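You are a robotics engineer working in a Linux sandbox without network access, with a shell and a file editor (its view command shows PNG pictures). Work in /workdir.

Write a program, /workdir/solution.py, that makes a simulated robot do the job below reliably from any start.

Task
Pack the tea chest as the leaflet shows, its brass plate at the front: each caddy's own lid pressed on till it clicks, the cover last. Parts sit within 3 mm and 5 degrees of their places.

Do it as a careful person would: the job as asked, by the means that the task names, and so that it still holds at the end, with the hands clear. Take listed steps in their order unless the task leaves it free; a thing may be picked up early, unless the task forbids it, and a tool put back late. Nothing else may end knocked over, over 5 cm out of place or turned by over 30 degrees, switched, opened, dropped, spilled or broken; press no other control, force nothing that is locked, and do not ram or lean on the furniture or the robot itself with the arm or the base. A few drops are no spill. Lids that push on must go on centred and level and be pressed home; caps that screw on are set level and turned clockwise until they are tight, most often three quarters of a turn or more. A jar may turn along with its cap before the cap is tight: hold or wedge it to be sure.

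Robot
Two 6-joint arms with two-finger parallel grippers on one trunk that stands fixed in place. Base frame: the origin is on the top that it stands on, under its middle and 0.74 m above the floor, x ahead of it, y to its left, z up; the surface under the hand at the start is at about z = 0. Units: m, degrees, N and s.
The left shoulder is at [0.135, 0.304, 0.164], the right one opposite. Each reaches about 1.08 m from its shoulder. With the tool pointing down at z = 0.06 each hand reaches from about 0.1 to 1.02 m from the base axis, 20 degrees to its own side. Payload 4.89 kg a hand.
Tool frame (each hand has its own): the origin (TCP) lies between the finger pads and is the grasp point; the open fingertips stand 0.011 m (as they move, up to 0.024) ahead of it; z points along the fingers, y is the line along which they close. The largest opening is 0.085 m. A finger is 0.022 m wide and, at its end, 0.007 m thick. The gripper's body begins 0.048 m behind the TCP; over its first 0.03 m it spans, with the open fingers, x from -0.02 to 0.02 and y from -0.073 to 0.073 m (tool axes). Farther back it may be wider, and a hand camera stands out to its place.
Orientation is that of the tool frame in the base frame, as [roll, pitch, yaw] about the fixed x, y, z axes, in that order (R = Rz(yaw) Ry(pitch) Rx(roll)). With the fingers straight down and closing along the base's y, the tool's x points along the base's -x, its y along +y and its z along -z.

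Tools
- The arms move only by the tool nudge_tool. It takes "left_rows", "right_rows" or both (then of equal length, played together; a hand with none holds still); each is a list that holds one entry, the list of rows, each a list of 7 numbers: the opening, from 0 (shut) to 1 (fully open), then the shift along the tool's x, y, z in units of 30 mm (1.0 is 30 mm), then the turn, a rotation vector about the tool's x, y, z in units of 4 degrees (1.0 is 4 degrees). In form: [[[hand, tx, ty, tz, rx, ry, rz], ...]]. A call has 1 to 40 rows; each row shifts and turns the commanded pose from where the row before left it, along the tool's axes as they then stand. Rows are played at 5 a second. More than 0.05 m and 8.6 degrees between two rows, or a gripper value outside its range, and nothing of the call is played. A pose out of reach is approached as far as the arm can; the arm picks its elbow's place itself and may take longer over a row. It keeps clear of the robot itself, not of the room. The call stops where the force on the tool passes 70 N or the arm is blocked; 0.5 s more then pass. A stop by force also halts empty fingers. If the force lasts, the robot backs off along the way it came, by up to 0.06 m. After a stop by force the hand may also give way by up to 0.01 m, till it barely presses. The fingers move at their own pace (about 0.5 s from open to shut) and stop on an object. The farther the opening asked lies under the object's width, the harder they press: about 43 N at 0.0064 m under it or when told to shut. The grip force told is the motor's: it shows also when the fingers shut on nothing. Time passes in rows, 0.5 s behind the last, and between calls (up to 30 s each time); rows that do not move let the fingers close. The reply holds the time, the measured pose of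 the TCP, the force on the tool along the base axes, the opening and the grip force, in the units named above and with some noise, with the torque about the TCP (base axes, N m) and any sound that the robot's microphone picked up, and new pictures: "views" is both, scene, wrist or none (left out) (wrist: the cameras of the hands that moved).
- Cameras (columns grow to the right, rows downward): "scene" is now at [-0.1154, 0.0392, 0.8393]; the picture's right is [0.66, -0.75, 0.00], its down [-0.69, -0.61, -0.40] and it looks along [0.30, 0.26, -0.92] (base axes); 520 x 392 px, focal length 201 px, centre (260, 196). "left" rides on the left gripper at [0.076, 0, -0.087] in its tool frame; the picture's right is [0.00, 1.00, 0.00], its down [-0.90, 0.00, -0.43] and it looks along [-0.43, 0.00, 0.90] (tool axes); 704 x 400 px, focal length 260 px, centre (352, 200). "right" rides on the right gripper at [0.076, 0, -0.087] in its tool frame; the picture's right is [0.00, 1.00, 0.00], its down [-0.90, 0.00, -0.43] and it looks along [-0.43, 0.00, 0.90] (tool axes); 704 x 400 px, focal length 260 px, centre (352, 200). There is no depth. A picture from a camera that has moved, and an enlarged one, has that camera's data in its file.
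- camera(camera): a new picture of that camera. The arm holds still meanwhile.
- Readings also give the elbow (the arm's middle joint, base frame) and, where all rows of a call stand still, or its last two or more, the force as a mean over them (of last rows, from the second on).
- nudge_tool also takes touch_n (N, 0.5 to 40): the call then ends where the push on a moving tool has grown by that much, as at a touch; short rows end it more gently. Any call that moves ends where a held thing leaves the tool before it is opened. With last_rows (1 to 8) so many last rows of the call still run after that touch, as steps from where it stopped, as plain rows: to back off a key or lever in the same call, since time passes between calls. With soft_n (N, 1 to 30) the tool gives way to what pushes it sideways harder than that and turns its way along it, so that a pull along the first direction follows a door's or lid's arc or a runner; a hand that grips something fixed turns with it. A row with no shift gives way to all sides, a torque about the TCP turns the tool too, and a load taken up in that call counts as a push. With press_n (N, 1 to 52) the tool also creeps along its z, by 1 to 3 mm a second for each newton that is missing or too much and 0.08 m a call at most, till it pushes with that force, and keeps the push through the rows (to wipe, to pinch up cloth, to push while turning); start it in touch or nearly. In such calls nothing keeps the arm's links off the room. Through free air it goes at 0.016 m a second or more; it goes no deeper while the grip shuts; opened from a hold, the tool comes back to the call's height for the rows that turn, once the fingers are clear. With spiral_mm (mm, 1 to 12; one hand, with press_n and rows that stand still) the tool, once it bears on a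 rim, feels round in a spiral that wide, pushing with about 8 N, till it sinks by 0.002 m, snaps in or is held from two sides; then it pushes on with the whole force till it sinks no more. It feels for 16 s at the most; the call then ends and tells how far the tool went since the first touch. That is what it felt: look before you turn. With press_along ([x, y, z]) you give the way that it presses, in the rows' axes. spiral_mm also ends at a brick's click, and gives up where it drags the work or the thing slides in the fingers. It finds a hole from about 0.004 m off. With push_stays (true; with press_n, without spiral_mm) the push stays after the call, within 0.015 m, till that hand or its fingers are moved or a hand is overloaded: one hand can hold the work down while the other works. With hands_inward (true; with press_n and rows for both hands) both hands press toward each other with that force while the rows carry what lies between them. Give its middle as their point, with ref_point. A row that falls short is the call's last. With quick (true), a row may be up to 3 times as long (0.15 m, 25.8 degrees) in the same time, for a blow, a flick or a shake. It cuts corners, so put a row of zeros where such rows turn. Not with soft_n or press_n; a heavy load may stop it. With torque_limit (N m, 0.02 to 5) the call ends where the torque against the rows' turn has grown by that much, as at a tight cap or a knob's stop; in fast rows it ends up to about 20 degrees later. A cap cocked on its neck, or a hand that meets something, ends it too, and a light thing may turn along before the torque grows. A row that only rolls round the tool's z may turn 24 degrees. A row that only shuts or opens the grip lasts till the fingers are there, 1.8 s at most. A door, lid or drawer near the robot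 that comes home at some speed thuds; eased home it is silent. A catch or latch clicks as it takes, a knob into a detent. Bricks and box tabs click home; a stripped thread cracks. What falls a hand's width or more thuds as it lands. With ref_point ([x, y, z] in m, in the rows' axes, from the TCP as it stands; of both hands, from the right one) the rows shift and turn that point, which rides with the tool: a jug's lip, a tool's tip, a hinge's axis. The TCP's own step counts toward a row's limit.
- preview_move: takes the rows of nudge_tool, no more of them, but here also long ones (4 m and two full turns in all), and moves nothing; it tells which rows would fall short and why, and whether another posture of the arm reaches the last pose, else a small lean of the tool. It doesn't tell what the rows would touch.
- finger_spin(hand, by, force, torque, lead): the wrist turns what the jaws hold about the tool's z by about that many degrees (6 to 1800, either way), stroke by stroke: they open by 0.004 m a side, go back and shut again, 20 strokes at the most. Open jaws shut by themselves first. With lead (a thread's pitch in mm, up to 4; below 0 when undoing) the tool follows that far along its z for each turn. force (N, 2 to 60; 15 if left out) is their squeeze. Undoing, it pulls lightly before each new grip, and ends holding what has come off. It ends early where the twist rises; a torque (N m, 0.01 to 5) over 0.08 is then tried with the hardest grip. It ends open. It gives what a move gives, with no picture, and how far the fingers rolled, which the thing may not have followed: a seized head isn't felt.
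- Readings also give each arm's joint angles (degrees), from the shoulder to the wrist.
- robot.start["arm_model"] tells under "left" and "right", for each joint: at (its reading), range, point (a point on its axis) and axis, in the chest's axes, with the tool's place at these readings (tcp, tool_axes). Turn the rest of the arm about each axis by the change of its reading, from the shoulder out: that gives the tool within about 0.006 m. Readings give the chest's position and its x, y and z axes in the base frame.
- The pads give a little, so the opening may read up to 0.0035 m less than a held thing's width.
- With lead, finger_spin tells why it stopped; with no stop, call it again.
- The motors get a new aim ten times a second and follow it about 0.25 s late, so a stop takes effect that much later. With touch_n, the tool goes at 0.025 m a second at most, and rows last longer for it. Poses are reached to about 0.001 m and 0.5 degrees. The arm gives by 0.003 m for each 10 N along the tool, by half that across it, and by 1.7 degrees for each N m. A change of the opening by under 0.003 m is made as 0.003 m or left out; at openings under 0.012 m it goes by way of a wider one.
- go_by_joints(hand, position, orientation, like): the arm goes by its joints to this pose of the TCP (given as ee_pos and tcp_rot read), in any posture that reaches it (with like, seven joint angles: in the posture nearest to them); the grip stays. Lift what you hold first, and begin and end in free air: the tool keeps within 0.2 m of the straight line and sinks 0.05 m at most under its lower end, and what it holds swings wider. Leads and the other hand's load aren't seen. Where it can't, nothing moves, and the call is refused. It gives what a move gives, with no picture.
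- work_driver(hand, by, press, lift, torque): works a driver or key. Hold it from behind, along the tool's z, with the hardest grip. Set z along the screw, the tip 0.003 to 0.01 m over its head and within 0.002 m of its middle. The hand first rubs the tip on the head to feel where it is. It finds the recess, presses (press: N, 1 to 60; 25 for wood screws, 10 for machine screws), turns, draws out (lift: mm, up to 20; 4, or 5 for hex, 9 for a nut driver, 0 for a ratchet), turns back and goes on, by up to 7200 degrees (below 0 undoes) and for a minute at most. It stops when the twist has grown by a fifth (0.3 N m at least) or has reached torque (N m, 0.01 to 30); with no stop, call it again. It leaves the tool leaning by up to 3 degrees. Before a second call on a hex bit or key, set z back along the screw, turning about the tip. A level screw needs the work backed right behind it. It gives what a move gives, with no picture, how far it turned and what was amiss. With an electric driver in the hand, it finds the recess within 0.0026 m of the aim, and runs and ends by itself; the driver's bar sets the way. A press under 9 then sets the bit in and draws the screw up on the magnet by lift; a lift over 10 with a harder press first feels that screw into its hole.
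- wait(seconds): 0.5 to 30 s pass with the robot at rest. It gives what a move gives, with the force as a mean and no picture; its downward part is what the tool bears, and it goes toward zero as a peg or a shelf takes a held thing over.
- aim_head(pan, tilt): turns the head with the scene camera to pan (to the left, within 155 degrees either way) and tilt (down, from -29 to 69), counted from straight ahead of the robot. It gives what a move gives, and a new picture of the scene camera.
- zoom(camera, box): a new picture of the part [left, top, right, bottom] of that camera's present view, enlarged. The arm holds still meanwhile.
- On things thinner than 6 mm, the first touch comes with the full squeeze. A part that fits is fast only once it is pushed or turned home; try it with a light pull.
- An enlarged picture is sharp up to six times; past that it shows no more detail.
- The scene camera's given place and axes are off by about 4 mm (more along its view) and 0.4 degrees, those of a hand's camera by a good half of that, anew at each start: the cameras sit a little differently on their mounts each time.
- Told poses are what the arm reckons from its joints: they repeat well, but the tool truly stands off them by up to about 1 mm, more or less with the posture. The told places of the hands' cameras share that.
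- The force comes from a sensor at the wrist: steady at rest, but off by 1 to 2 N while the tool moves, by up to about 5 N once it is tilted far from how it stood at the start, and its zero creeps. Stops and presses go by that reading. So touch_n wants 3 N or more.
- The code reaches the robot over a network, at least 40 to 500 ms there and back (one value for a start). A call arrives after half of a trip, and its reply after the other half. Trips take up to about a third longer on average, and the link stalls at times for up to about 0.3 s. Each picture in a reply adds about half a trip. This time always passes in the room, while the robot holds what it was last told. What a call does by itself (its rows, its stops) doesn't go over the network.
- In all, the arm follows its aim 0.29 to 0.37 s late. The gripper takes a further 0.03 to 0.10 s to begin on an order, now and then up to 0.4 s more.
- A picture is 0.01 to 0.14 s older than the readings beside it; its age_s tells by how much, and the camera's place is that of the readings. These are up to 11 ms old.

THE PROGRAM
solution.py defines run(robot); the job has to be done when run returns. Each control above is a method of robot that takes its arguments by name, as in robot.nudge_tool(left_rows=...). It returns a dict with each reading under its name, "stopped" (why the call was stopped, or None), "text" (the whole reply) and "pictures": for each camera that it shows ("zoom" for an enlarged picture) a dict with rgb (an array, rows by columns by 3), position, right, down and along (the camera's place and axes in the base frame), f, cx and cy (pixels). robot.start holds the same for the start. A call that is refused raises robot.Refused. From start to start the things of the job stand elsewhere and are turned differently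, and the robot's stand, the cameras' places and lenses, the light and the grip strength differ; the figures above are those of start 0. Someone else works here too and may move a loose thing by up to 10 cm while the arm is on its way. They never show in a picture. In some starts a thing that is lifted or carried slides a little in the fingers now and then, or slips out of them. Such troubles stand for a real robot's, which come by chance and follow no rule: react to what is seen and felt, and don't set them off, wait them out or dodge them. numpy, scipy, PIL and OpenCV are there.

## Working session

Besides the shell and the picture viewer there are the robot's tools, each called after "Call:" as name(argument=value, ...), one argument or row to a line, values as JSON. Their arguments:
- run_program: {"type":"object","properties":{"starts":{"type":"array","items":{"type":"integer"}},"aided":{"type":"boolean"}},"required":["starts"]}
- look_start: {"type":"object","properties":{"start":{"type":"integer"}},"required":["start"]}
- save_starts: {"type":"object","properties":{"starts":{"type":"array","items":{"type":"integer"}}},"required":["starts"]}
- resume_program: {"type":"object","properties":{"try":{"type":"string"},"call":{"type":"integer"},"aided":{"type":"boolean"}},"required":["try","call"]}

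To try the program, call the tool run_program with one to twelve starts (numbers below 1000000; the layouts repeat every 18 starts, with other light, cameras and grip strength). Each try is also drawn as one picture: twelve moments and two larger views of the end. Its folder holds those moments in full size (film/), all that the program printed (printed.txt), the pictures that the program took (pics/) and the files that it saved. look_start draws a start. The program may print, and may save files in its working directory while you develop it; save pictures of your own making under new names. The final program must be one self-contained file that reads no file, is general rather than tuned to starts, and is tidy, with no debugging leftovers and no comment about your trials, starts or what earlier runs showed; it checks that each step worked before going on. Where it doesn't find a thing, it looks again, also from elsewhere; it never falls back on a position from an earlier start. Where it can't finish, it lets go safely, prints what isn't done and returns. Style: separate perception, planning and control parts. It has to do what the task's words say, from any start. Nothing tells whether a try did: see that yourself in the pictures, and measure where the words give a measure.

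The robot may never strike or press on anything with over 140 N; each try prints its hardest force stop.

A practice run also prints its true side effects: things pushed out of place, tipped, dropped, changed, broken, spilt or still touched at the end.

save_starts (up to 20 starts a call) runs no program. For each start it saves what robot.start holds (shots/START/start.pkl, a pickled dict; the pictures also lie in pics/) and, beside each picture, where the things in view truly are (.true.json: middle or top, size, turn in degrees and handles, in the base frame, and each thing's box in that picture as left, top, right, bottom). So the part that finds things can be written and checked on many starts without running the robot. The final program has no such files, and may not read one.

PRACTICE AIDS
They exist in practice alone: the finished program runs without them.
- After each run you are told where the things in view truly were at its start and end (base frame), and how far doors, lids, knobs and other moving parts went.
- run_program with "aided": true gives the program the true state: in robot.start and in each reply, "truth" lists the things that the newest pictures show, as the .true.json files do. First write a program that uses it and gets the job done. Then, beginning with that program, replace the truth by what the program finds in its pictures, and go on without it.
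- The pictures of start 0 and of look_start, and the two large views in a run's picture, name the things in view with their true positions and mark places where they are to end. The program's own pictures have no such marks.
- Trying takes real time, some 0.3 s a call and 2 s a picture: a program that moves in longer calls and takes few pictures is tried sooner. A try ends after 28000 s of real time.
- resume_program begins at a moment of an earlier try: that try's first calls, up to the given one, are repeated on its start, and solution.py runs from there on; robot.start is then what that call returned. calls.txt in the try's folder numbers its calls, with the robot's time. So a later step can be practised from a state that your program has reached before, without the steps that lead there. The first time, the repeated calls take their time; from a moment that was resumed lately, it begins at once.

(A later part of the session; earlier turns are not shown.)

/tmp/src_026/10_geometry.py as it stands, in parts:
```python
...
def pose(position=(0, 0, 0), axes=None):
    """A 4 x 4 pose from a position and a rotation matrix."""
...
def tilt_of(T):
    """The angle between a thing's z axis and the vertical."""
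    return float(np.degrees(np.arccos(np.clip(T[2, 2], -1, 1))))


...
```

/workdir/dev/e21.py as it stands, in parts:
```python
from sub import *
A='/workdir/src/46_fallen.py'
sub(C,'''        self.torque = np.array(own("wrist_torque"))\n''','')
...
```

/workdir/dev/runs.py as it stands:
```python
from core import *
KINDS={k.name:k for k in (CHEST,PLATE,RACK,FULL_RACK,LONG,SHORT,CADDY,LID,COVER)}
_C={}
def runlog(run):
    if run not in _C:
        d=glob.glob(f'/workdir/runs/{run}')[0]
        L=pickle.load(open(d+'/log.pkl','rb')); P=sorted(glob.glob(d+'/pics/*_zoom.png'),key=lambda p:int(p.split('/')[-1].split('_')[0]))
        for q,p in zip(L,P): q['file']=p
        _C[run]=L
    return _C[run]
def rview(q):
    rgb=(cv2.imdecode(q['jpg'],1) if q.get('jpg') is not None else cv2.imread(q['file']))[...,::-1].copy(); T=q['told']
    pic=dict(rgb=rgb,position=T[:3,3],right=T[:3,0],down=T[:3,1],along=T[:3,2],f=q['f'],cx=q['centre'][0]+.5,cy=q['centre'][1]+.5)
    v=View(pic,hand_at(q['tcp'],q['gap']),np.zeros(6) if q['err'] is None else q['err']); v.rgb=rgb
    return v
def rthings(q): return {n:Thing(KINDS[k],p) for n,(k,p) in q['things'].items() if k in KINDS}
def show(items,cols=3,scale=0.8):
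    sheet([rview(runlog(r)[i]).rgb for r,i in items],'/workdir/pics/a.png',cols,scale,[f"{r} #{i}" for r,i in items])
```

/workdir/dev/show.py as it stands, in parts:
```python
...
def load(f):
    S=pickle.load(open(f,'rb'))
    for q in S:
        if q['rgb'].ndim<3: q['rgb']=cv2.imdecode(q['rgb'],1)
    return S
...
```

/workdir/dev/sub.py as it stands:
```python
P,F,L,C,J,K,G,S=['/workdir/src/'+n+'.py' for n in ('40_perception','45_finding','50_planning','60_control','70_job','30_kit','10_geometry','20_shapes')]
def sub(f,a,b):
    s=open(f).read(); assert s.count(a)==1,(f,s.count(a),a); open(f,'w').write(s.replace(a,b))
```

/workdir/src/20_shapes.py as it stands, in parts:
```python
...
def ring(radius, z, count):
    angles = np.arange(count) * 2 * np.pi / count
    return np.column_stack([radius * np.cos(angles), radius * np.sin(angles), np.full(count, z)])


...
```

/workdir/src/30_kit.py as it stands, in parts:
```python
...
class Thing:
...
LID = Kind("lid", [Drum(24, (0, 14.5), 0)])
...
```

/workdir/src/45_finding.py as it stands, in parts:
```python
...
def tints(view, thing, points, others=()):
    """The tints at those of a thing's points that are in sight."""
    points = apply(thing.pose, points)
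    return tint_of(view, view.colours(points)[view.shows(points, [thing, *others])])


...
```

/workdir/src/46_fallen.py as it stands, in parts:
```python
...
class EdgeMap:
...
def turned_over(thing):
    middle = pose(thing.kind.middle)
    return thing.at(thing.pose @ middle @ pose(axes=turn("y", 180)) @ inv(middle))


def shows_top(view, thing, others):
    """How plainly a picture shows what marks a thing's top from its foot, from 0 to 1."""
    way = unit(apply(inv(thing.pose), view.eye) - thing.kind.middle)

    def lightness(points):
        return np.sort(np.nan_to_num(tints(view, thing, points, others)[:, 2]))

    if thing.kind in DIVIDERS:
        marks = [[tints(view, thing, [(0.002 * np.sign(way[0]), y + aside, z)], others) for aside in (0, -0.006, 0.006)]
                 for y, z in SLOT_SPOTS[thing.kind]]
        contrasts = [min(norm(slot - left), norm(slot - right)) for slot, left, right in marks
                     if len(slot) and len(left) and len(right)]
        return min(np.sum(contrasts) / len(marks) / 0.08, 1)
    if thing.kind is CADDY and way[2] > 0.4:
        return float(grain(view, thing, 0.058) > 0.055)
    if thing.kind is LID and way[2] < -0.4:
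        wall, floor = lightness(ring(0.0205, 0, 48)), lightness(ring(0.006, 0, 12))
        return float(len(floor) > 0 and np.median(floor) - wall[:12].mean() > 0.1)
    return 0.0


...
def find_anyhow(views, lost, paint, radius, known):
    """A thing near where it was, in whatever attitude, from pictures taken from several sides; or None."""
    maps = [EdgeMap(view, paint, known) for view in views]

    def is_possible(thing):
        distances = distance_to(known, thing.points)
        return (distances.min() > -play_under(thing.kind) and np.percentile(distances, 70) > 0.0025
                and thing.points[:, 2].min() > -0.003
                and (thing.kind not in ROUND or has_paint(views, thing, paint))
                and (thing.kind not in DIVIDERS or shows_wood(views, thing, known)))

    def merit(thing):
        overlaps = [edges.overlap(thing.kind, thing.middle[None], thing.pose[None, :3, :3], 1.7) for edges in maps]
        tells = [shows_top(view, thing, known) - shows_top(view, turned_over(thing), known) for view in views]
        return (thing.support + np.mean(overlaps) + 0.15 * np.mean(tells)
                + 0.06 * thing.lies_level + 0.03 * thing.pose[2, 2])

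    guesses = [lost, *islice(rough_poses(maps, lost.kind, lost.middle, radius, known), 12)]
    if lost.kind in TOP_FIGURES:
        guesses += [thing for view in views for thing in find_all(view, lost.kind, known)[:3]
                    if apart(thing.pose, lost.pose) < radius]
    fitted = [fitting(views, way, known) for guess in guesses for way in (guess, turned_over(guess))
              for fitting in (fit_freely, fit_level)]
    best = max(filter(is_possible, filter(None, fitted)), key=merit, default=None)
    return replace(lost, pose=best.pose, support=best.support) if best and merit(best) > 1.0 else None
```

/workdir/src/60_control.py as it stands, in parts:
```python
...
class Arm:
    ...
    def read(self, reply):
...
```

View /workdir/pics/a.png

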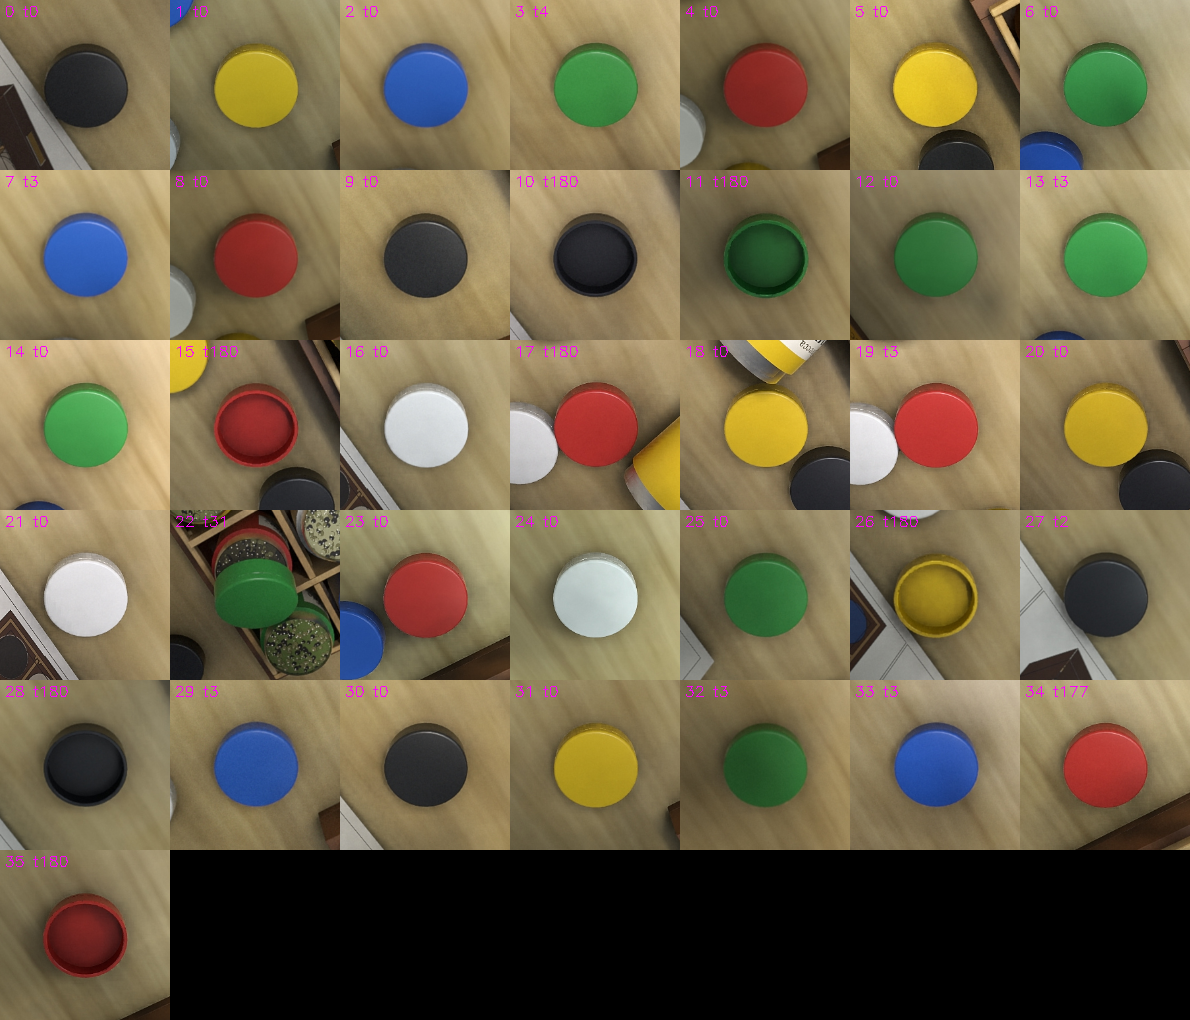

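```bash
cd /workdir/dev; cat > t_lidup3.py <<'E'
from runs import *
data=pickle.load(open('liddata.pkl','rb')); DOWN={10,11,15,26,28,35}
for n,(run,i,qs) in enumerate(data):
    nn,k,p,paint,rad,known,res=qs[-1]['anyhow']; known=[Thing(KINDS[a],b) for a,b in known]
    t=Thing(LID,res); t=t if tilt_of(res)>90 else turned_over(t); m=[]
    for q in qs:
        v=rview(q)
        l=lambda pts: np.sort(np.nan_to_num(tints(v,t,pts,known)[:,2]))
        wall,floor=l(ring(0.0205,0,48)),l(ring(0.006,0,12))
        m.append(np.median(floor)-wall[:12].mean())
    print(n,run,'DOWN' if n in DOWN else '    ',np.round(m,2))
E
python3 t_lidup3.py 2>&1 | cut -c1-200
```

```text
0 034_start43      [0.04 0.1  0.07]
1 040_start73      [0.04 0.05 0.05]
2 040_start79      [0.05 0.05 0.07]
3 047_start103      [0.04 0.07 0.06]
4 047_start98      [0.01 0.03 0.04]
5 049_start112      [0.02 0.01 0.04]
6 049_start113      [-0.    0.04  0.1 ]
7 049_start79      [0.05 0.05 0.07]
8 049_start98      [0.01 0.03 0.05]
9 051_start116      [0.05 0.06 0.07]
10 051_start119 DOWN [0.6  0.86 0.51]
11 051_start120 DOWN [0.42 0.55 0.51]
12 051_start120      [0.08 0.08 0.09]
13 051_start121      [0.03 0.05 0.06]
14 051_start121      [0.03 0.09 0.07]
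15 051_start121 DOWN [0.49 0.72 0.46]
16 051_start121      [0.04 0.08 0.03]
17 053_start115      [0.06 0.11 0.06]
18 053_start115      [0.03 0.07 0.05]
19 053_start115      [0.04 0.08 0.03]
20 053_start115      [0.04 0.07 0.03]
21 053_start115      [0.06 0.1  0.05]
22 053_start118      [0.07 0.06 0.07]
23 053_start122      [0.02 0.04 0.06]
24 053_start122      [0.03 0.04 0.03]
25 053_start124      [0.05 0.06 0.04]
26 053_start124 DOWN [0.43 0.58 0.51]
27 053_start126      [0.04 0.07 0.07]
28 053_start126 DOWN [0.56 0.74 0.63]
29 057_start164      [0.05 0.07 0.03]
30 057_start165      [0.05 0.09 0.06]
31 057_start171      [0.03 0.07 0.03]
32 057_start174      [0.06 0.08 0.05]
33 061_start114      [0.01 0.06 0.1 ]
34 061_start76      [0.06 0.07 0.1 ]
35 061_start76 DOWN [0.39 0.61 0.52]
```

```bash
cd /workdir/dev; nproc; cat > t_lidup4.py <<'E'
from runs import *
import multiprocessing as mp
data=pickle.load(open('liddata.pkl','rb')); DOWN={10,11,15,26,28,35}
src=open('/workdir/src/46_fallen.py').read()
src=src.replace("    best = max(filter(is_possible","    global ALL; ALL=[(merit(t),t.pose[2,2],t.support) for t in filter(is_possible, filter(None, fitted))]\n    best = max(filter(is_possible")
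import core
exec(src,core.__dict__)
def go(n):
    run,i,qs=data[n]
    nn,k,p,paint,rad,known,res=qs[-1]['anyhow']; known=[Thing(KINDS[a],b) for a,b in known]
    r=core.find_anyhow([rview(q) for q in qs],Thing(LID,p),paint,rad,known)
    up=max([m for m,z,s in core.ALL if z>0],default=0); dn=max([m for m,z,s in core.ALL if z<0],default=0)
    return n,run,'DOWN' if n in DOWN else '    ',r and round(tilt_of(r.pose)),round(up,2),round(dn,2),round(up-dn,2)
with mp.Pool(4) as P_:
    for o in P_.imap(go,range(len(data))): print(*o,flush=True)
E
python3 - <<'E'
from sub import *
sub('/workdir/src/46_fallen.py',"wall[:12].mean() > 0.1)","wall[:12].mean() > 0.22)")
E
OMP_NUM_THREADS=1 timeout 570 python3 t_lidup4.py 2>&1 | cut -c1-200
```

```text
2
0 034_start43      0 1.58 1.53 0.06
1 040_start73      0 1.74 1.68 0.05
2 040_start79      0 1.58 1.52 0.06
3 047_start103      4 1.65 1.58 0.07
4 047_start98      0 1.67 1.63 0.04
5 049_start112      0 1.75 1.69 0.06
6 049_start113      0 1.73 1.69 0.05
7 049_start79      3 1.63 1.56 0.07
8 049_start98      0 1.69 1.62 0.07
9 051_start116      3 1.6 1.54 0.06
10 051_start119 DOWN 180 1.56 1.8 -0.24
11 051_start120 DOWN 180 1.6 1.84 -0.24
12 051_start120      0 1.72 1.65 0.07
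13 051_start121      3 1.67 1.62 0.06
14 051_start121      0 1.68 1.63 0.05
15 051_start121 DOWN 180 1.57 1.8 -0.23
16 051_start121      0 1.77 1.72 0.05
17 053_start115      3 1.59 1.54 0.05
18 053_start115      0 1.73 1.66 0.07
19 053_start115      3 1.68 1.62 0.06
20 053_start115      0 1.76 1.69 0.08
21 053_start115      0 1.79 1.72 0.07
22 053_start118      31 1.42 1.36 0.05
23 053_start122      3 1.69 1.65 0.05
24 053_start122      0 1.84 1.8 0.04
25 053_start124      0 1.65 1.57 0.07
26 053_start124 DOWN 180 1.57 1.81 -0.24
27 053_start126      0 1.61 1.55 0.06
28 053_start126 DOWN 180 1.49 1.75 -0.26
29 057_start164      0 1.62 1.55 0.06
30 057_start165      0 1.68 1.61 0.06
31 057_start171      0 1.76 1.69 0.07
32 057_start174      3 1.61 1.55 0.06
33 061_start114      3 1.68 1.64 0.05
34 061_start76      3 1.74 1.68 0.06
35 061_start76 DOWN 180 1.55 1.79 -0.25
```

```bash
cd /workdir; grep -n "def press_down" -A32 src/60_control.py | cut -c1-200; cat dev/build.sh; cat dev/t_press.py | cut -c1-200; dev/build.sh dev; tail -3 solution.py | cut -c1-200
```

```text
273:def press_down(arm, tool, forces):
274-    """Press straight down at this pose with each force in turn until a click, and tell the height reached.
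275-
276-    The fingertips creep into touch, for a tap could latch a lid before it is right down.
277-    """
278-    arm.set_opening(0)
279-    arm.sounds = ""
280-    creep = [shifted(tool, dz=height) for height in np.linspace(0.005, -0.002, 15)]
281-    arm.follow(line(arm.aim, creep[0]) + creep, touch_n=4)
282-    down = (arm.aim[:3, :3].T @ (0, 0, -1)).tolist()
283-    for force in forces:
284-        arm.follow([arm.aim] * 6, press_n=force, press_along=down)
285-        if arm.heard_click():
286-            break
287-    return arm.tool[2, 3] - tool[2, 3]
288-
289-
290-def nudge(arm, start, end):
291-    """Come down beside a thing with the shut fingertips, and push it along."""
292-    arm.set_opening(0)
293-    if arm.follow(line(arm.aim, shifted(start, dz=-0.002)), touch_n=3):
294-        arm.go(shifted(arm.aim, dz=0.0015))
295-    arm.follow(line(arm.aim, shifted(arm.aim, *(end - start)[:3, 3])), touch_n=8)
296-    arm.follow(line(arm.aim, shifted(arm.aim, *0.005 * unit((start - end)[:3, 3]))))
#!/bin/bash
cd /workdir; cat src/*.py > solution.py; [ "$1" = dev ] && cat dev/hook.py >> solution.py; python3 -m py_compile solution.py && wc -l solution.py
import re,glob,sys
for d in sorted(glob.glob('/workdir/runs/0[4-9]*')):
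    try: L=open(d+'/log.txt').read().split('\n')
    except: continue
    out=[]
    for i,l in enumerate(L):
        m=re.search(r'press_home (\w+) lid',l)
        if not m: continue
        seq=[];snap=''
        for k in L[i+1:i+40]:
            if 'check_seated' in k or 'SETBACK' in k: break
            if 'heard snap' in k: snap='*'
            a=re.search(r'at \(([-\d.]+),([-\d.]+),([-\d.]+) y.* t([\d.]+)\).*F \[.* ([-\d.]+) *\] (\d+)',k)
            if a: seq.append((float(a[3]),float(a[5]),int(a[6]),snap,float(a[4]))); snap=''
        if seq: out.append((m[1],seq))
    for c,seq in out:
        drop=seq[0][0]-seq[-1][0]
        if seq[0][3] or drop<0.9 or '-a' in sys.argv: print(d[-14:],c,' '.join(f"{z}/{f}@{n}{s}" for z,f,n,s,t in seq),'tilt',seq[0][4],f"drop {drop:.1f}")
    print(len(out),end=' ',file=sys.stderr)
2720 solution.py
        _pk.dump(_SHOTS, open('log.pkl', 'wb'))
        _log({k: [round(x) for x in v] for k, v in _T.items()}); _log('END', sorted(_S['job'].home), f"real {_time.time()-t0:.0f} cpu {_time.process_time():.0f}")
        print(len(_S['job'].home), 'done', f"real {_time.time()-t0:.0f} cpu {_time.process_time():.0f} sim {_S['t']:.0f} calls {_S['n']} pics {_S['pics']}")
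```

Call:
run_program(
  starts=[1014,1021,114,76,81,99],
)

```text
start 1014: the program ran to its end; ended at 1229 s after 828 calls; force stops 0; side effects: none; picture: runs/062_start1014/film.png
truly, at the start (base frame, m): long divider middle [0.287, 0.22, 0.026], turned -90.0 degrees; short divider middle [0.247, 0.22, 0.026], turned -90.0 degrees; short divider middle [0.207, 0.22, 0.026], turned -90.0 degrees; green tea caddy middle [0.29, -0.244, 0.03], turned -85.0 degrees; red tea caddy middle [0.067, -0.197, 0.03], turned -17.0 degrees; yellow tea caddy middle [0.281, -0.16, 0.03], turned -80.0 degrees; blue tea caddy middle [0.115, -0.113, 0.03], turned -102.0 degrees; white tea caddy middle [0.198, -0.363, 0.03], turned -65.0 degrees; black tea caddy middle [0.167, -0.228, 0.03], turned -115.0 degrees; chest cover middle [0.374, 0.201, 0.037], turned -90.0 degrees; green caddy lid middle [0.396, -0.34, 0.008], turned -120.0 degrees; red caddy lid middle [0.372, -0.176, 0.008], turned -83.0 degrees; yellow caddy lid middle [0.412, -0.1, 0.008], turned -90.0 degrees; blue caddy lid middle [0.444, -0.254, 0.008], turned -64.0 degrees; white caddy lid middle [0.447, -0.18, 0.008], turned -90.0 degrees; black caddy lid middle [0.423, -0.02, 0.008], turned 164.0 degrees
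truly, at the end (base frame, m): long divider middle [0.286, -0.014, 0.03], turned -90.0 degrees; short divider middle [0.285, 0.015, 0.03], turned 180.0 degrees; short divider middle [0.285, -0.043, 0.03], turned 180.0 degrees; green tea caddy middle [0.314, 0.044, 0.038], turned -90.0 degrees; red tea caddy middle [0.316, -0.015, 0.038], turned -90.0 degrees; yellow tea caddy middle [0.315, -0.073, 0.038], turned -90.0 degrees; blue tea caddy middle [0.257, 0.044, 0.038], turned -90.0 degrees; white tea caddy middle [0.257, -0.015, 0.038], turned -90.0 degrees; chest cover middle [0.285, -0.014, 0.071], turned -90.0 degrees; green caddy lid middle [0.314, 0.044, 0.066], turned -76.0 degrees; red caddy lid middle [0.316, -0.015, 0.066], turned -38.0 degrees; yellow caddy lid middle [0.315, -0.073, 0.066], turned -45.0 degrees; blue caddy lid middle [0.257, 0.044, 0.066], turned -65.0 degrees; white caddy lid middle [0.257, -0.015, 0.066], turned -46.0 degrees; black caddy lid middle [0.257, -0.073, 0.066], turned -151.0 degrees; tea chest middle [0.285, -0.014, 0.021], turned -90.0 degrees
red caddy: the right arm stopped: stopped in row 2 (right hand): the held thing left the tool; the commanded pose is now the measured one
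The tea chest is packed.
16 done real 1139 cpu 70 sim 1229 calls 828 pics 112

start 1021: the program ran to its end; ended at 1000 s after 785 calls; force stops 0; side effects: none; picture: runs/062_start1021/film.png
truly, at the start (base frame, m): long divider middle [0.287, 0.67, 0.026], turned -90.0 degrees; short divider middle [0.247, 0.67, 0.026], turned -90.0 degrees; short divider middle [0.207, 0.67, 0.026], turned -90.0 degrees; green tea caddy middle [0.297, 0.205, 0.03], turned -85.0 degrees; red tea caddy middle [0.129, 0.237, 0.03], turned -77.0 degrees; yellow tea caddy middle [0.298, 0.293, 0.03], turned -80.0 degrees; blue tea caddy middle [0.207, 0.266, 0.03], turned -92.0 degrees; white tea caddy middle [0.214, 0.084, 0.03], turned -101.0 degrees; black tea caddy middle [0.21, 0.181, 0.03], turned -80.0 degrees; chest cover middle [0.407, 0.68, 0.037], turned -90.0 degrees; green caddy lid middle [0.362, 0.125, 0.008], turned -96.0 degrees; red caddy lid middle [0.372, 0.283, 0.008], turned -83.0 degrees; yellow caddy lid middle [0.417, 0.356, 0.008], turned -82.0 degrees; blue caddy lid middle [0.429, 0.175, 0.008], turned -92.0 degrees; white caddy lid middle [0.442, 0.279, 0.008], turned -91.0 degrees; black caddy lid middle [0.404, 0.476, 0.008], turned -86.0 degrees
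truly, at the end (base frame, m): long divider middle [0.29, 0.434, 0.03], turned -90.0 degrees; short divider middle [0.29, 0.463, 0.03], turned -180.0 degrees; short divider middle [0.29, 0.405, 0.03], turned 180.0 degrees; green tea caddy middle [0.319, 0.492, 0.038], turned -90.0 degrees; red tea caddy middle [0.32, 0.435, 0.038], turned -90.0 degrees; yellow tea caddy middle [0.32, 0.377, 0.038], turned -90.0 degrees; blue tea caddy middle [0.261, 0.492, 0.038], turned -90.0 degrees; black tea caddy middle [0.262, 0.377, 0.038], turned -90.0 degrees; chest cover middle [0.29, 0.434, 0.071], turned -90.0 degrees; green caddy lid middle [0.319, 0.492, 0.066], turned -141.0 degrees; red caddy lid middle [0.32, 0.435, 0.066], turned -38.0 degrees; yellow caddy lid middle [0.32, 0.377, 0.066], turned -37.0 degrees; blue caddy lid middle [0.261, 0.492, 0.066], turned -138.0 degrees; white caddy lid middle [0.262, 0.434, 0.066], turned -136.0 degrees; black caddy lid middle [0.262, 0.377, 0.066], turned -130.0 degrees; tea chest middle [0.29, 0.434, 0.021], turned -90.0 degrees
green caddy: the green caddy was not where it had been
blue caddy: the fingers did not close on it
The tea chest is packed.
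16 done real 996 cpu 83 sim 1000 calls 785 pics 105

start 114: the program ran to its end; ended at 971 s after 693 calls; force stops 0; side effects: none; picture: runs/062_start114/film.png
truly, at the start (base frame, m): long divider middle [0.287, 0.22, 0.026], turned -90.0 degrees; short divider middle [0.247, 0.22, 0.026], turned -90.0 degrees; short divider middle [0.207, 0.22, 0.026], turned -90.0 degrees; green tea caddy middle [0.29, -0.244, 0.03], turned -85.0 degrees; red tea caddy middle [0.067, -0.197, 0.03], turned -17.0 degrees; yellow tea caddy middle [0.281, -0.16, 0.03], turned -80.0 degrees; blue tea caddy middle [0.115, -0.113, 0.03], turned -102.0 degrees; white tea caddy middle [0.198, -0.363, 0.03], turned -65.0 degrees; black tea caddy middle [0.167, -0.228, 0.03], turned -115.0 degrees; chest cover middle [0.374, 0.201, 0.037], turned -90.0 degrees; green caddy lid middle [0.396, -0.34, 0.008], turned -120.0 degrees; red caddy lid middle [0.372, -0.176, 0.008], turned -83.0 degrees; yellow caddy lid middle [0.412, -0.1, 0.008], turned -90.0 degrees; blue caddy lid middle [0.444, -0.254, 0.008], turned -64.0 degrees; white caddy lid middle [0.447, -0.18, 0.008], turned -90.0 degrees; black caddy lid middle [0.423, -0.02, 0.008], turned 164.0 degrees
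truly, at the end (base frame, m): long divider middle [0.286, -0.015, 0.03], turned 90.0 degrees; short divider middle [0.285, 0.014, 0.03], turned 180.0 degrees; short divider middle [0.285, -0.044, 0.03], turned -180.0 degrees; green tea caddy middle [0.315, 0.042, 0.038], turned -90.0 degrees; red tea caddy middle [0.314, -0.015, 0.038], turned -90.0 degrees; yellow tea caddy middle [0.315, -0.073, 0.038], turned -90.0 degrees; blue tea caddy middle [0.257, 0.043, 0.038], turned -90.0 degrees; white tea caddy middle [0.258, -0.015, 0.038], turned -90.0 degrees; chest cover middle [0.285, -0.014, 0.071], turned -90.0 degrees; green caddy lid middle [0.315, 0.042, 0.066], turned -75.0 degrees; red caddy lid middle [0.314, -0.015, 0.066], turned -38.0 degrees; yellow caddy lid middle [0.315, -0.073, 0.066], turned -45.0 degrees; blue caddy lid middle [0.257, 0.043, 0.066], turned -154.0 degrees; white caddy lid middle [0.258, -0.015, 0.066], turned -135.0 degrees; black caddy lid middle [0.257, -0.073, 0.066], turned -152.0 degrees; tea chest middle [0.285, -0.015, 0.021], turned -90.0 degrees
cover: the cover was not where it had been
The tea chest is packed.
16 done real 940 cpu 75 sim 971 calls 693 pics 100

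start 76: the program ran to its end; ended at 829 s after 690 calls; force stops 0; side effects: none; picture: runs/062_start76/film.png
truly, at the start (base frame, m): long divider middle [0.287, 0.22, 0.026], turned -90.0 degrees; short divider middle [0.247, 0.22, 0.026], turned -90.0 degrees; short divider middle [0.207, 0.22, 0.026], turned -90.0 degrees; green tea caddy middle [0.285, -0.24, 0.03], turned -86.0 degrees; yellow tea caddy middle [0.285, -0.168, 0.03], turned -99.0 degrees; blue tea caddy middle [0.135, -0.069, 0.03], turned -78.0 degrees; white tea caddy middle [0.273, -0.34, 0.03], turned -104.0 degrees; black tea caddy middle [0.2, -0.18, 0.03], turned -121.0 degrees; chest cover middle [0.4, 0.222, 0.037], turned -92.0 degrees; green caddy lid middle [0.456, -0.308, 0.008], turned -89.0 degrees; red caddy lid middle [0.366, -0.166, 0.008], turned -91.0 degrees; yellow caddy lid middle [0.436, -0.112, 0.008], turned -81.0 degrees; blue caddy lid middle [0.373, -0.271, 0.008], turned -87.0 degrees; white caddy lid middle [0.435, -0.183, 0.008], turned -99.0 degrees; black caddy lid middle [0.413, -0.015, 0.008], turned -71.0 degrees; leaflet middle [0.593, -0.465, 0.133], turned -90.0 degrees
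truly, at the end (base frame, m): long divider middle [0.287, -0.015, 0.03], turned -90.0 degrees; short divider middle [0.287, 0.014, 0.03], turned 180.0 degrees; short divider middle [0.287, -0.044, 0.03], turned 180.0 degrees; green tea caddy middle [0.316, 0.043, 0.038], turned -90.0 degrees; red tea caddy middle [0.316, -0.014, 0.038], turned -91.0 degrees; yellow tea caddy middle [0.317, -0.073, 0.038], turned -90.0 degrees; blue tea caddy middle [0.258, 0.044, 0.038], turned -90.0 degrees; white tea caddy middle [0.259, -0.014, 0.038], turned -90.0 degrees; black tea caddy middle [0.259, -0.072, 0.038], turned -90.0 degrees; chest cover middle [0.287, -0.016, 0.071], turned -90.0 degrees; green caddy lid middle [0.316, 0.043, 0.066], turned -121.0 degrees; red caddy lid middle [0.316, -0.014, 0.066], turned -3.0 degrees; yellow caddy lid middle [0.317, -0.073, 0.066], turned -82.0 degrees; blue caddy lid middle [0.258, 0.044, 0.066], turned -42.0 degrees; white caddy lid middle [0.259, -0.014, 0.066], turned -55.0 degrees; black caddy lid middle [0.259, -0.072, 0.066], turned -27.0 degrees
green lid: the fingers did not close on it
The tea chest is packed.
16 done real 833 cpu 52 sim 829 calls 690 pics 95

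start 81: the program ran to its end; ended at 1283 s after 796 calls; force stops 0; side effects: none; picture: runs/062_start81/film.png
truly, at the start (base frame, m): long divider middle [0.337, 0.67, 0.026], turned -90.0 degrees; short divider middle [0.297, 0.67, 0.026], turned -90.0 degrees; short divider middle [0.257, 0.67, 0.026], turned -90.0 degrees; green tea caddy middle [0.337, 0.2, 0.03], turned -90.0 degrees; red tea caddy middle [0.177, 0.161, 0.03], turned -86.0 degrees; yellow tea caddy middle [0.332, 0.289, 0.03], turned -90.0 degrees; blue tea caddy middle [0.21, 0.306, 0.03], turned -76.0 degrees; white tea caddy middle [0.276, 0.099, 0.03], turned -80.0 degrees; black tea caddy middle [0.254, 0.2, 0.03], turned -90.0 degrees; chest cover middle [0.431, 0.669, 0.037], turned -96.0 degrees; green caddy lid middle [0.495, 0.105, 0.008], turned -105.0 degrees; red caddy lid middle [0.429, 0.284, 0.008], turned -96.0 degrees; yellow caddy lid middle [0.449, 0.364, 0.008], turned -96.0 degrees; blue caddy lid middle [0.431, 0.189, 0.008], turned -76.0 degrees; white caddy lid middle [0.511, 0.242, 0.008], turned -112.0 degrees; black caddy lid middle [0.45, 0.43, 0.008], turned -90.0 degrees
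truly, at the end (base frame, m): long divider middle [0.339, 0.438, 0.03], turned -90.0 degrees; short divider middle [0.339, 0.466, 0.03], turned 180.0 degrees; short divider middle [0.339, 0.409, 0.03], turned 179.0 degrees; green tea caddy middle [0.368, 0.496, 0.038], turned -91.0 degrees; red tea caddy middle [0.369, 0.437, 0.038], turned -91.0 degrees; yellow tea caddy middle [0.368, 0.379, 0.038], turned -90.0 degrees; blue tea caddy middle [0.311, 0.497, 0.038], turned -90.0 degrees; white tea caddy middle [0.31, 0.438, 0.038], turned -90.0 degrees; black tea caddy middle [0.31, 0.38, 0.038], turned -91.0 degrees; chest cover middle [0.339, 0.437, 0.071], turned -91.0 degrees; green caddy lid middle [0.368, 0.496, 0.066], turned -61.0 degrees; red caddy lid middle [0.369, 0.437, 0.066], turned -52.0 degrees; yellow caddy lid middle [0.368, 0.379, 0.066], turned -24.0 degrees; blue caddy lid middle [0.311, 0.497, 0.066], turned -32.0 degrees; white caddy lid middle [0.31, 0.438, 0.066], turned -67.0 degrees; black caddy lid middle [0.31, 0.38, 0.066], turned -45.0 degrees
yellow lid: the left arm stopped: stopped in row 2 (left hand): the force on the tool changed by as much as was asked; the commanded pose now lies on the row's line, as far along as the tool got
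black lid: the black lid was not where it had been
The tea chest is packed.
16 done real 1222 cpu 118 sim 1282 calls 796 pics 122

start 99: the program ran to its end; ended at 990 s after 698 calls; force stops 0; side effects: none; picture: runs/062_start99/film.png
truly, at the start (base frame, m): long divider middle [0.337, 0.67, 0.026], turned -90.0 degrees; short divider middle [0.297, 0.67, 0.026], turned -90.0 degrees; short divider middle [0.257, 0.67, 0.026], turned -90.0 degrees; green tea caddy middle [0.337, 0.2, 0.03], turned -90.0 degrees; red tea caddy middle [0.177, 0.161, 0.03], turned -86.0 degrees; yellow tea caddy middle [0.332, 0.289, 0.03], turned -90.0 degrees; blue tea caddy middle [0.21, 0.306, 0.03], turned -76.0 degrees; white tea caddy middle [0.276, 0.099, 0.03], turned -80.0 degrees; black tea caddy middle [0.254, 0.2, 0.03], turned -90.0 degrees; chest cover middle [0.431, 0.669, 0.037], turned -96.0 degrees; green caddy lid middle [0.495, 0.105, 0.008], turned -105.0 degrees; red caddy lid middle [0.429, 0.284, 0.008], turned -96.0 degrees; yellow caddy lid middle [0.449, 0.364, 0.008], turned -96.0 degrees; blue caddy lid middle [0.431, 0.189, 0.008], turned -76.0 degrees; white caddy lid middle [0.511, 0.242, 0.008], turned -112.0 degrees; black caddy lid middle [0.45, 0.43, 0.008], turned -90.0 degrees
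truly, at the end (base frame, m): long divider middle [0.34, 0.434, 0.03], turned -90.0 degrees; short divider middle [0.34, 0.463, 0.03], turned -180.0 degrees; short divider middle [0.34, 0.406, 0.03], turned 180.0 degrees; green tea caddy middle [0.368, 0.493, 0.038], turned -90.0 degrees; red tea caddy middle [0.369, 0.435, 0.038], turned -90.0 degrees; yellow tea caddy middle [0.369, 0.377, 0.038], turned -90.0 degrees; blue tea caddy middle [0.311, 0.493, 0.038], turned -89.0 degrees; white tea caddy middle [0.31, 0.434, 0.038], turned -90.0 degrees; chest cover middle [0.34, 0.435, 0.071], turned -90.0 degrees; green caddy lid middle [0.368, 0.493, 0.066], turned -149.0 degrees; red caddy lid middle [0.369, 0.435, 0.066], turned -142.0 degrees; yellow caddy lid middle [0.369, 0.377, 0.066], turned -95.0 degrees; blue caddy lid middle [0.311, 0.493, 0.066], turned -31.0 degrees; white caddy lid middle [0.31, 0.434, 0.066], turned -157.0 degrees; black caddy lid middle [0.312, 0.377, 0.066], turned -135.0 degrees; tea chest middle [0.339, 0.434, 0.021], turned -90.0 degrees
green caddy: the green caddy was not where it had been
The tea chest is packed.
16 done real 973 cpu 113 sim 990 calls 698 pics 109
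```

```bash
cd /workdir; python3 dev/t_press.py -a 2>/dev/null | grep "062_" | cut -c1-160; grep -n "yellow lid" runs/062_start81/log.txt | head -20 | cut -c1-200
```

```text
/062_start1014 green 98.0/0.5@4 96.6/13.1@15* tilt 0.3 drop 1.4
/062_start1014 red 98.0/0.5@4 96.6/13.4@15* tilt 0.1 drop 1.4
/062_start1014 yellow 98.1/1.0@4 97.8/13.4@15 96.4/22.6@25* tilt 0.3 drop 1.7
/062_start1014 blue 98.1/1.0@4 97.4/13.1@15 96.4/23.0@25* tilt 0.1 drop 1.7
/062_start1014 white 98.2/0.4@4 96.8/13.2@15* tilt 0.1 drop 1.4
/062_start1014 black 98.1/1.0@4 96.6/12.6@15* tilt 0.2 drop 1.5
/062_start1021 green 98.7/1.0@4 98.4/12.7@15 98.3/23.9@25 97.2/32.4@35* tilt 0.1 drop 1.5
/062_start1021 red 98.9/1.1@4 98.5/13.0@15 97.1/22.5@25* tilt 0.1 drop 1.8
/062_start1021 yellow 98.8/1.6@4 98.5/13.2@15 98.2/24.0@25 97.2/32.9@35* tilt 0.0 drop 1.6
/062_start1021 blue 98.9/1.4@4 98.5/13.0@15 98.3/23.9@25 97.2/32.8@35* tilt 0.2 drop 1.7
/062_start1021 white 101.3/2.8@4 101.0/12.8@15 99.6/22.6@25* tilt 20.1 drop 1.7
/062_start1021 black 98.0/1.3@4 97.6/12.6@15 96.4/22.6@25* tilt 0.3 drop 1.6
s/062_start114 green 98.0/1.5@4 97.6/13.2@15 97.2/23.3@25 96.2/33.3@35* tilt 0.1 drop 1.8
s/062_start114 red 97.7/0.8@4 96.6/13.3@15* tilt 0.1 drop 1.1
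s/062_start114 yellow 97.8/0.8@4 96.4/12.7@15* tilt 0.1 drop 1.4
s/062_start114 blue 97.8/1.0@4 96.4/12.2@15* tilt 0.1 drop 1.4
s/062_start114 white 97.9/0.8@4 96.4/13.5@15* tilt 0.1 drop 1.5
s/062_start114 black 97.7/1.1@4 97.4/12.9@15 96.5/22.8@25* tilt 0.1 drop 1.2
ns/062_start76 green 98.7/1.3@4 98.3/13.5@15 97.4/22.6@25* tilt 0.1 drop 1.3
ns/062_start76 red 98.8/1.1@4 98.4/12.7@15 97.3/23.1@25* tilt 0.1 drop 1.5
ns/062_start76 yellow 98.7/2.2@4 97.1/12.5@15* tilt 0.1 drop 1.6
ns/062_start76 blue 98.8/2.2@4 98.5/13.1@15 97.2/22.6@25* tilt 0.2 drop 1.6
ns/062_start76 white 98.9/2.3@4 98.5/13.7@15 98.2/23.4@25 97.1/32.6@35* tilt 0.2 drop 1.8
ns/062_start76 black 98.8/1.8@4 98.4/13.8@15 97.0/22.4@25* tilt 0.1 drop 1.8
ns/062_start81 green 98.1/1.2@4 96.6/12.5@15* tilt 0.1 drop 1.5
ns/062_start81 red 98.0/1.3@4 97.7/13.1@15 97.3/23.6@25 96.2/33.2@35* tilt 0.0 drop 1.8
ns/062_start81 yellow 97.9/1.2@4 97.6/12.9@15 96.5/22.5@25* tilt 0.1 drop 1.4
ns/062_start81 blue 97.7/1.2@4 97.2/12.9@15 96.1/23.1@25* tilt 0.2 drop 1.6
ns/062_start81 white 97.8/1.2@4 97.4/12.9@15 96.0/23.2@25* tilt 0.0 drop 1.8
ns/062_start81 black 97.8/0.5@4 97.5/13.7@15 96.4/22.8@25* tilt 0.2 drop 1.4
ns/062_start99 green 98.1/2.0@4 97.8/13.3@15 96.5/22.7@25* tilt 0.3 drop 1.6
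ns/062_start99 red 98.1/2.6@4 96.6/12.4@15* tilt 0.3 drop 1.5
ns/062_start99 yellow 98.3/2.7@4 97.6/13.0@15 96.6/22.6@25* tilt 0.0 drop 1.7
ns/062_start99 blue 98.0/1.7@4 97.8/13.4@15 96.7/23.0@25* tilt 0.2 drop 1.3
ns/062_start99 white 98.1/2.3@4 97.8/13.3@15 96.6/22.4@25* tilt 0.1 drop 1.5
ns/062_start99 black 98.1/1.9@4 97.9/13.6@15 97.6/23.1@25 96.4/33.0@35* tilt 0.0 drop 1.7
484:[433 674s] install yellow lid
485:[433 674s] examine yellow lid
488:[436 677s] plan yellow lid yellow caddy  
490:[437 677s] grasp yellow lid
496:[442 688s] mislay yellow lid
500:[445 692s] install yellow lid
501:[445 692s] locate yellow lid   
510:[463 728s] examine yellow lid
513:[466 740s] plan yellow lid yellow caddy  
515:[467 740s] grasp yellow lid
537:[488 775s] press_home yellow lid
544:[496 789s] check_seated yellow lid
545:[496 789s] miss_from_seat yellow lid
781:[755 1230s] check_seated yellow lid
782:[755 1230s] miss_from_seat yellow lid
838:[796 1282s] END ['black caddy', 'black lid', 'blue caddy', 'blue lid', 'cover', 'first short divider', 'green caddy', 'green lid', 'long divider', 'red caddy', 'red lid', 'second short divider', '
```

```bash
cd /workdir; sed -n 484,516p runs/062_start81/log.txt | cut -c1-220; grep -n "def close_on" -A28 src/60_control.py | cut -c1-160
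```

```text
[433 674s] install yellow lid
[433 674s] examine yellow lid
[436 677s]  picture#57 left (430.5,363.1,141.4 y0.1 t0.2) f620
[436 677s]   fit#57 refit lid 0.92 (448.1,363.2,0.0 y-0.0 t0.0) moved[0.7 0.4 0. ] 
[436 677s] plan yellow lid yellow caddy  
[437 677s]   -> left pick (448.1,363.2,23.7 y-0.0 t0.0) drop (366.5,377.4,81.6 y44.4 t0.0) w 0.048 open 0.064  righting 0 yellow caddy
[437 677s] grasp yellow lid
[439 681s]  picture#58 left (448.4,363.5,105.3 y0.2 t0.2) f620
[439 681s]   fit#58 refit lid 0.96 (447.7,363.1,0.0 y-0.0 t0.0) moved[-0.3 -0.1  0. ] 
[441 685s]       at (447.2,362.9,68.9 y0.2 t0.1) aim [447.7 363.1  68.7] F [-0.5 -0.9  0.3] 6
[442 688s]    stopped stopped in row 2 (left hand): the force on the tool changed by as much as was asked; the commanded pose now li heard None gap 0.0643 0.0853
[442 688s]       at (448.2,363.0,26.6 y0.2 t0.2) aim [447.7 363.1  23.7] F [-0.6 -1.1  1.3] 6
[442 688s] mislay yellow lid
[444 691s]       at (447.7,363.1,71.7 y0.2 t0.2) aim [448.  363.   71.6] F [-0.6 -0.4 -0.7]
[444 691s] SETBACK grasp the left arm stopped: stopped in row 2 (left hand): the force on the tool changed by as much as was asked; the commanded pose now lies on the row's line, as far along as the tool got
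[444 691s] SETBACK install the left arm stopped: stopped in row 2 (left hand): the force on the tool changed by as much as was asked; the commanded pose now lies on the row's line, as far along as the tool got
[445 692s] install yellow lid
[445 692s] locate yellow lid   
[448 694s]  picture#59 left (420.0,362.1,246.6 y-0.3 t0.4) f428
[451 698s]  picture#60 left (434.6,387.3,246.5 y-60.1 t0.3) f428
[454 704s]  picture#61 left (433.7,338.1,246.7 y59.7 t0.2) f428
[454 704s]   ANYHOW lid 0.2 round [448. 363.   7.] s0.92 at [447.6 362.8   7.3] tilt 0 
[457 718s]  picture#62 left (430.1,362.9,141.2 y0.0 t0.0) f620
[460 722s]  picture#63 left (438.9,377.6,141.5 y-59.9 t0.2) f620
[463 728s]  picture#64 left (438.5,348.0,141.1 y59.7 t0.1) f620
[463 728s]   ANYHOW lid 0.05 round [448. 363.   7.] s0.91 at [447.7 362.8   7.3] tilt 0 
[463 728s] examine yellow lid
[466 740s]  picture#65 left (430.1,362.9,141.2 y0.2 t0.1) f620
[466 740s]   fit#65 refit lid 0.92 (448.1,363.1,0.0 y-72.8 t0.0) moved[0.4 0.3 0. ] 
[466 740s] plan yellow lid yellow caddy  
[467 740s]   -> left pick (448.1,363.1,23.7 y-27.8 t0.0) drop (366.5,377.4,81.6 y44.4 t0.0) w 0.048 open 0.064  righting 0 yellow caddy
[467 740s] grasp yellow lid
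[469 744s]  picture#66 left (448.1,363.4,104.7 y-27.8 t0.3) f620
133:    def close_on(self, pick, grip):
134-        """Slide the open fingers round a thing and shut them."""
135-        if grip.grounded:
136-            touched = self.follow(line(self.aim, shifted(pick, dz=-0.005)), touch_n=3)
137-            if self.tool[2, 3] > pick[2, 3] + 0.005:
138-                raise Setback("the fingers met something on the way down")
139-            if touched and abs(pick[2, 1]) > 0.03:
140-                self.follow(line(self.aim, levelled(self.aim, grip.opening)), touch_n=3)
141-            advance = fingertip_reach(grip.width) - fingertip_reach(grip.opening)
142-            self.go(shifted(self.aim, dz=advance if touched else 0))
143-        else:
144-            self.go(pick, touch_n=6)
145-        self.set_opening(0)
146-        if not max(grip.width - 0.004, 0.002) < self.gap < grip.width + 0.003:
147-            raise Setback("the fingers did not close on it")
148-
149-    def let_go(self, opening, distance=APPROACH):
150-        """Open the fingers, and draw them out along their length."""
151-        self.set_opening(opening)
152-        self.get_clear(backed_off(self.aim, distance))
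153-
154-    def holds(self):
155-        return self.opening == 0 and self.gap > 0.002
156-
157-    def heard_click(self):
158-        return "snap" in self.sounds or "click" in self.sounds
159-
160-    def picture(self, box):
161-        reply = self.robot.zoom(camera=self.side, box=[float(edge) for edge in box])
```

```bash
cd /workdir/dev; python3 -c "
from runs import *
show([('062_start81',i) for i in (57,58,59,62,66,67)],3,0.55)"; grep -n "black lid" ../runs/062_start81/log.txt | head -8 | cut -c1-160; grep -n "ANYHOW" ../runs/062_start81/log.txt | cut -c1-160
```

```text
633:[572 903s] install black lid
634:[572 903s] examine black lid
639:[578 912s] mislay black lid
640:[578 912s] SETBACK examine the black lid was not where it had been
641:[578 912s] SETBACK install the black lid was not where it had been
642:[579 914s] install black lid
643:[579 914s] locate black lid   
648:[588 926s] locate black lid   
505:[454 704s]   ANYHOW lid 0.2 round [448. 363.   7.] s0.92 at [447.6 362.8   7.3] tilt 0 
509:[463 728s]   ANYHOW lid 0.05 round [448. 363.   7.] s0.91 at [447.7 362.8   7.3] tilt 0 
647:[588 926s]   ANYHOW lid 0.2 round [ 531. -162.    7.] None
652:[597 947s]   ANYHOW lid 0.2 round [ 410. -224.    7.] None
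657:[606 967s]   ANYHOW lid 0.2 round [410.  -4.   7.] s0.53 at [ 251.4 -106.3   14.2] tilt 180 
664:[630 1024s]   ANYHOW lid 0.05 round [ 251. -106.   14.] None
669:[639 1043s]   ANYHOW lid 0.2 round [ 531. -162.    7.] None
674:[648 1068s]   ANYHOW lid 0.2 round [ 150. -224.    7.] s0.73 at [ -4.4 -19.2  26.5] tilt 57 
703:[685 1110s]   ANYHOW lid 0.2 round [410. 216.   7.] s0.96 at [448.7 430.6   5.2] tilt 0 
707:[694 1131s]   ANYHOW lid 0.05 round [449. 431.   5.] s0.95 at [448.4 429.1   6.9] tilt 0 
```

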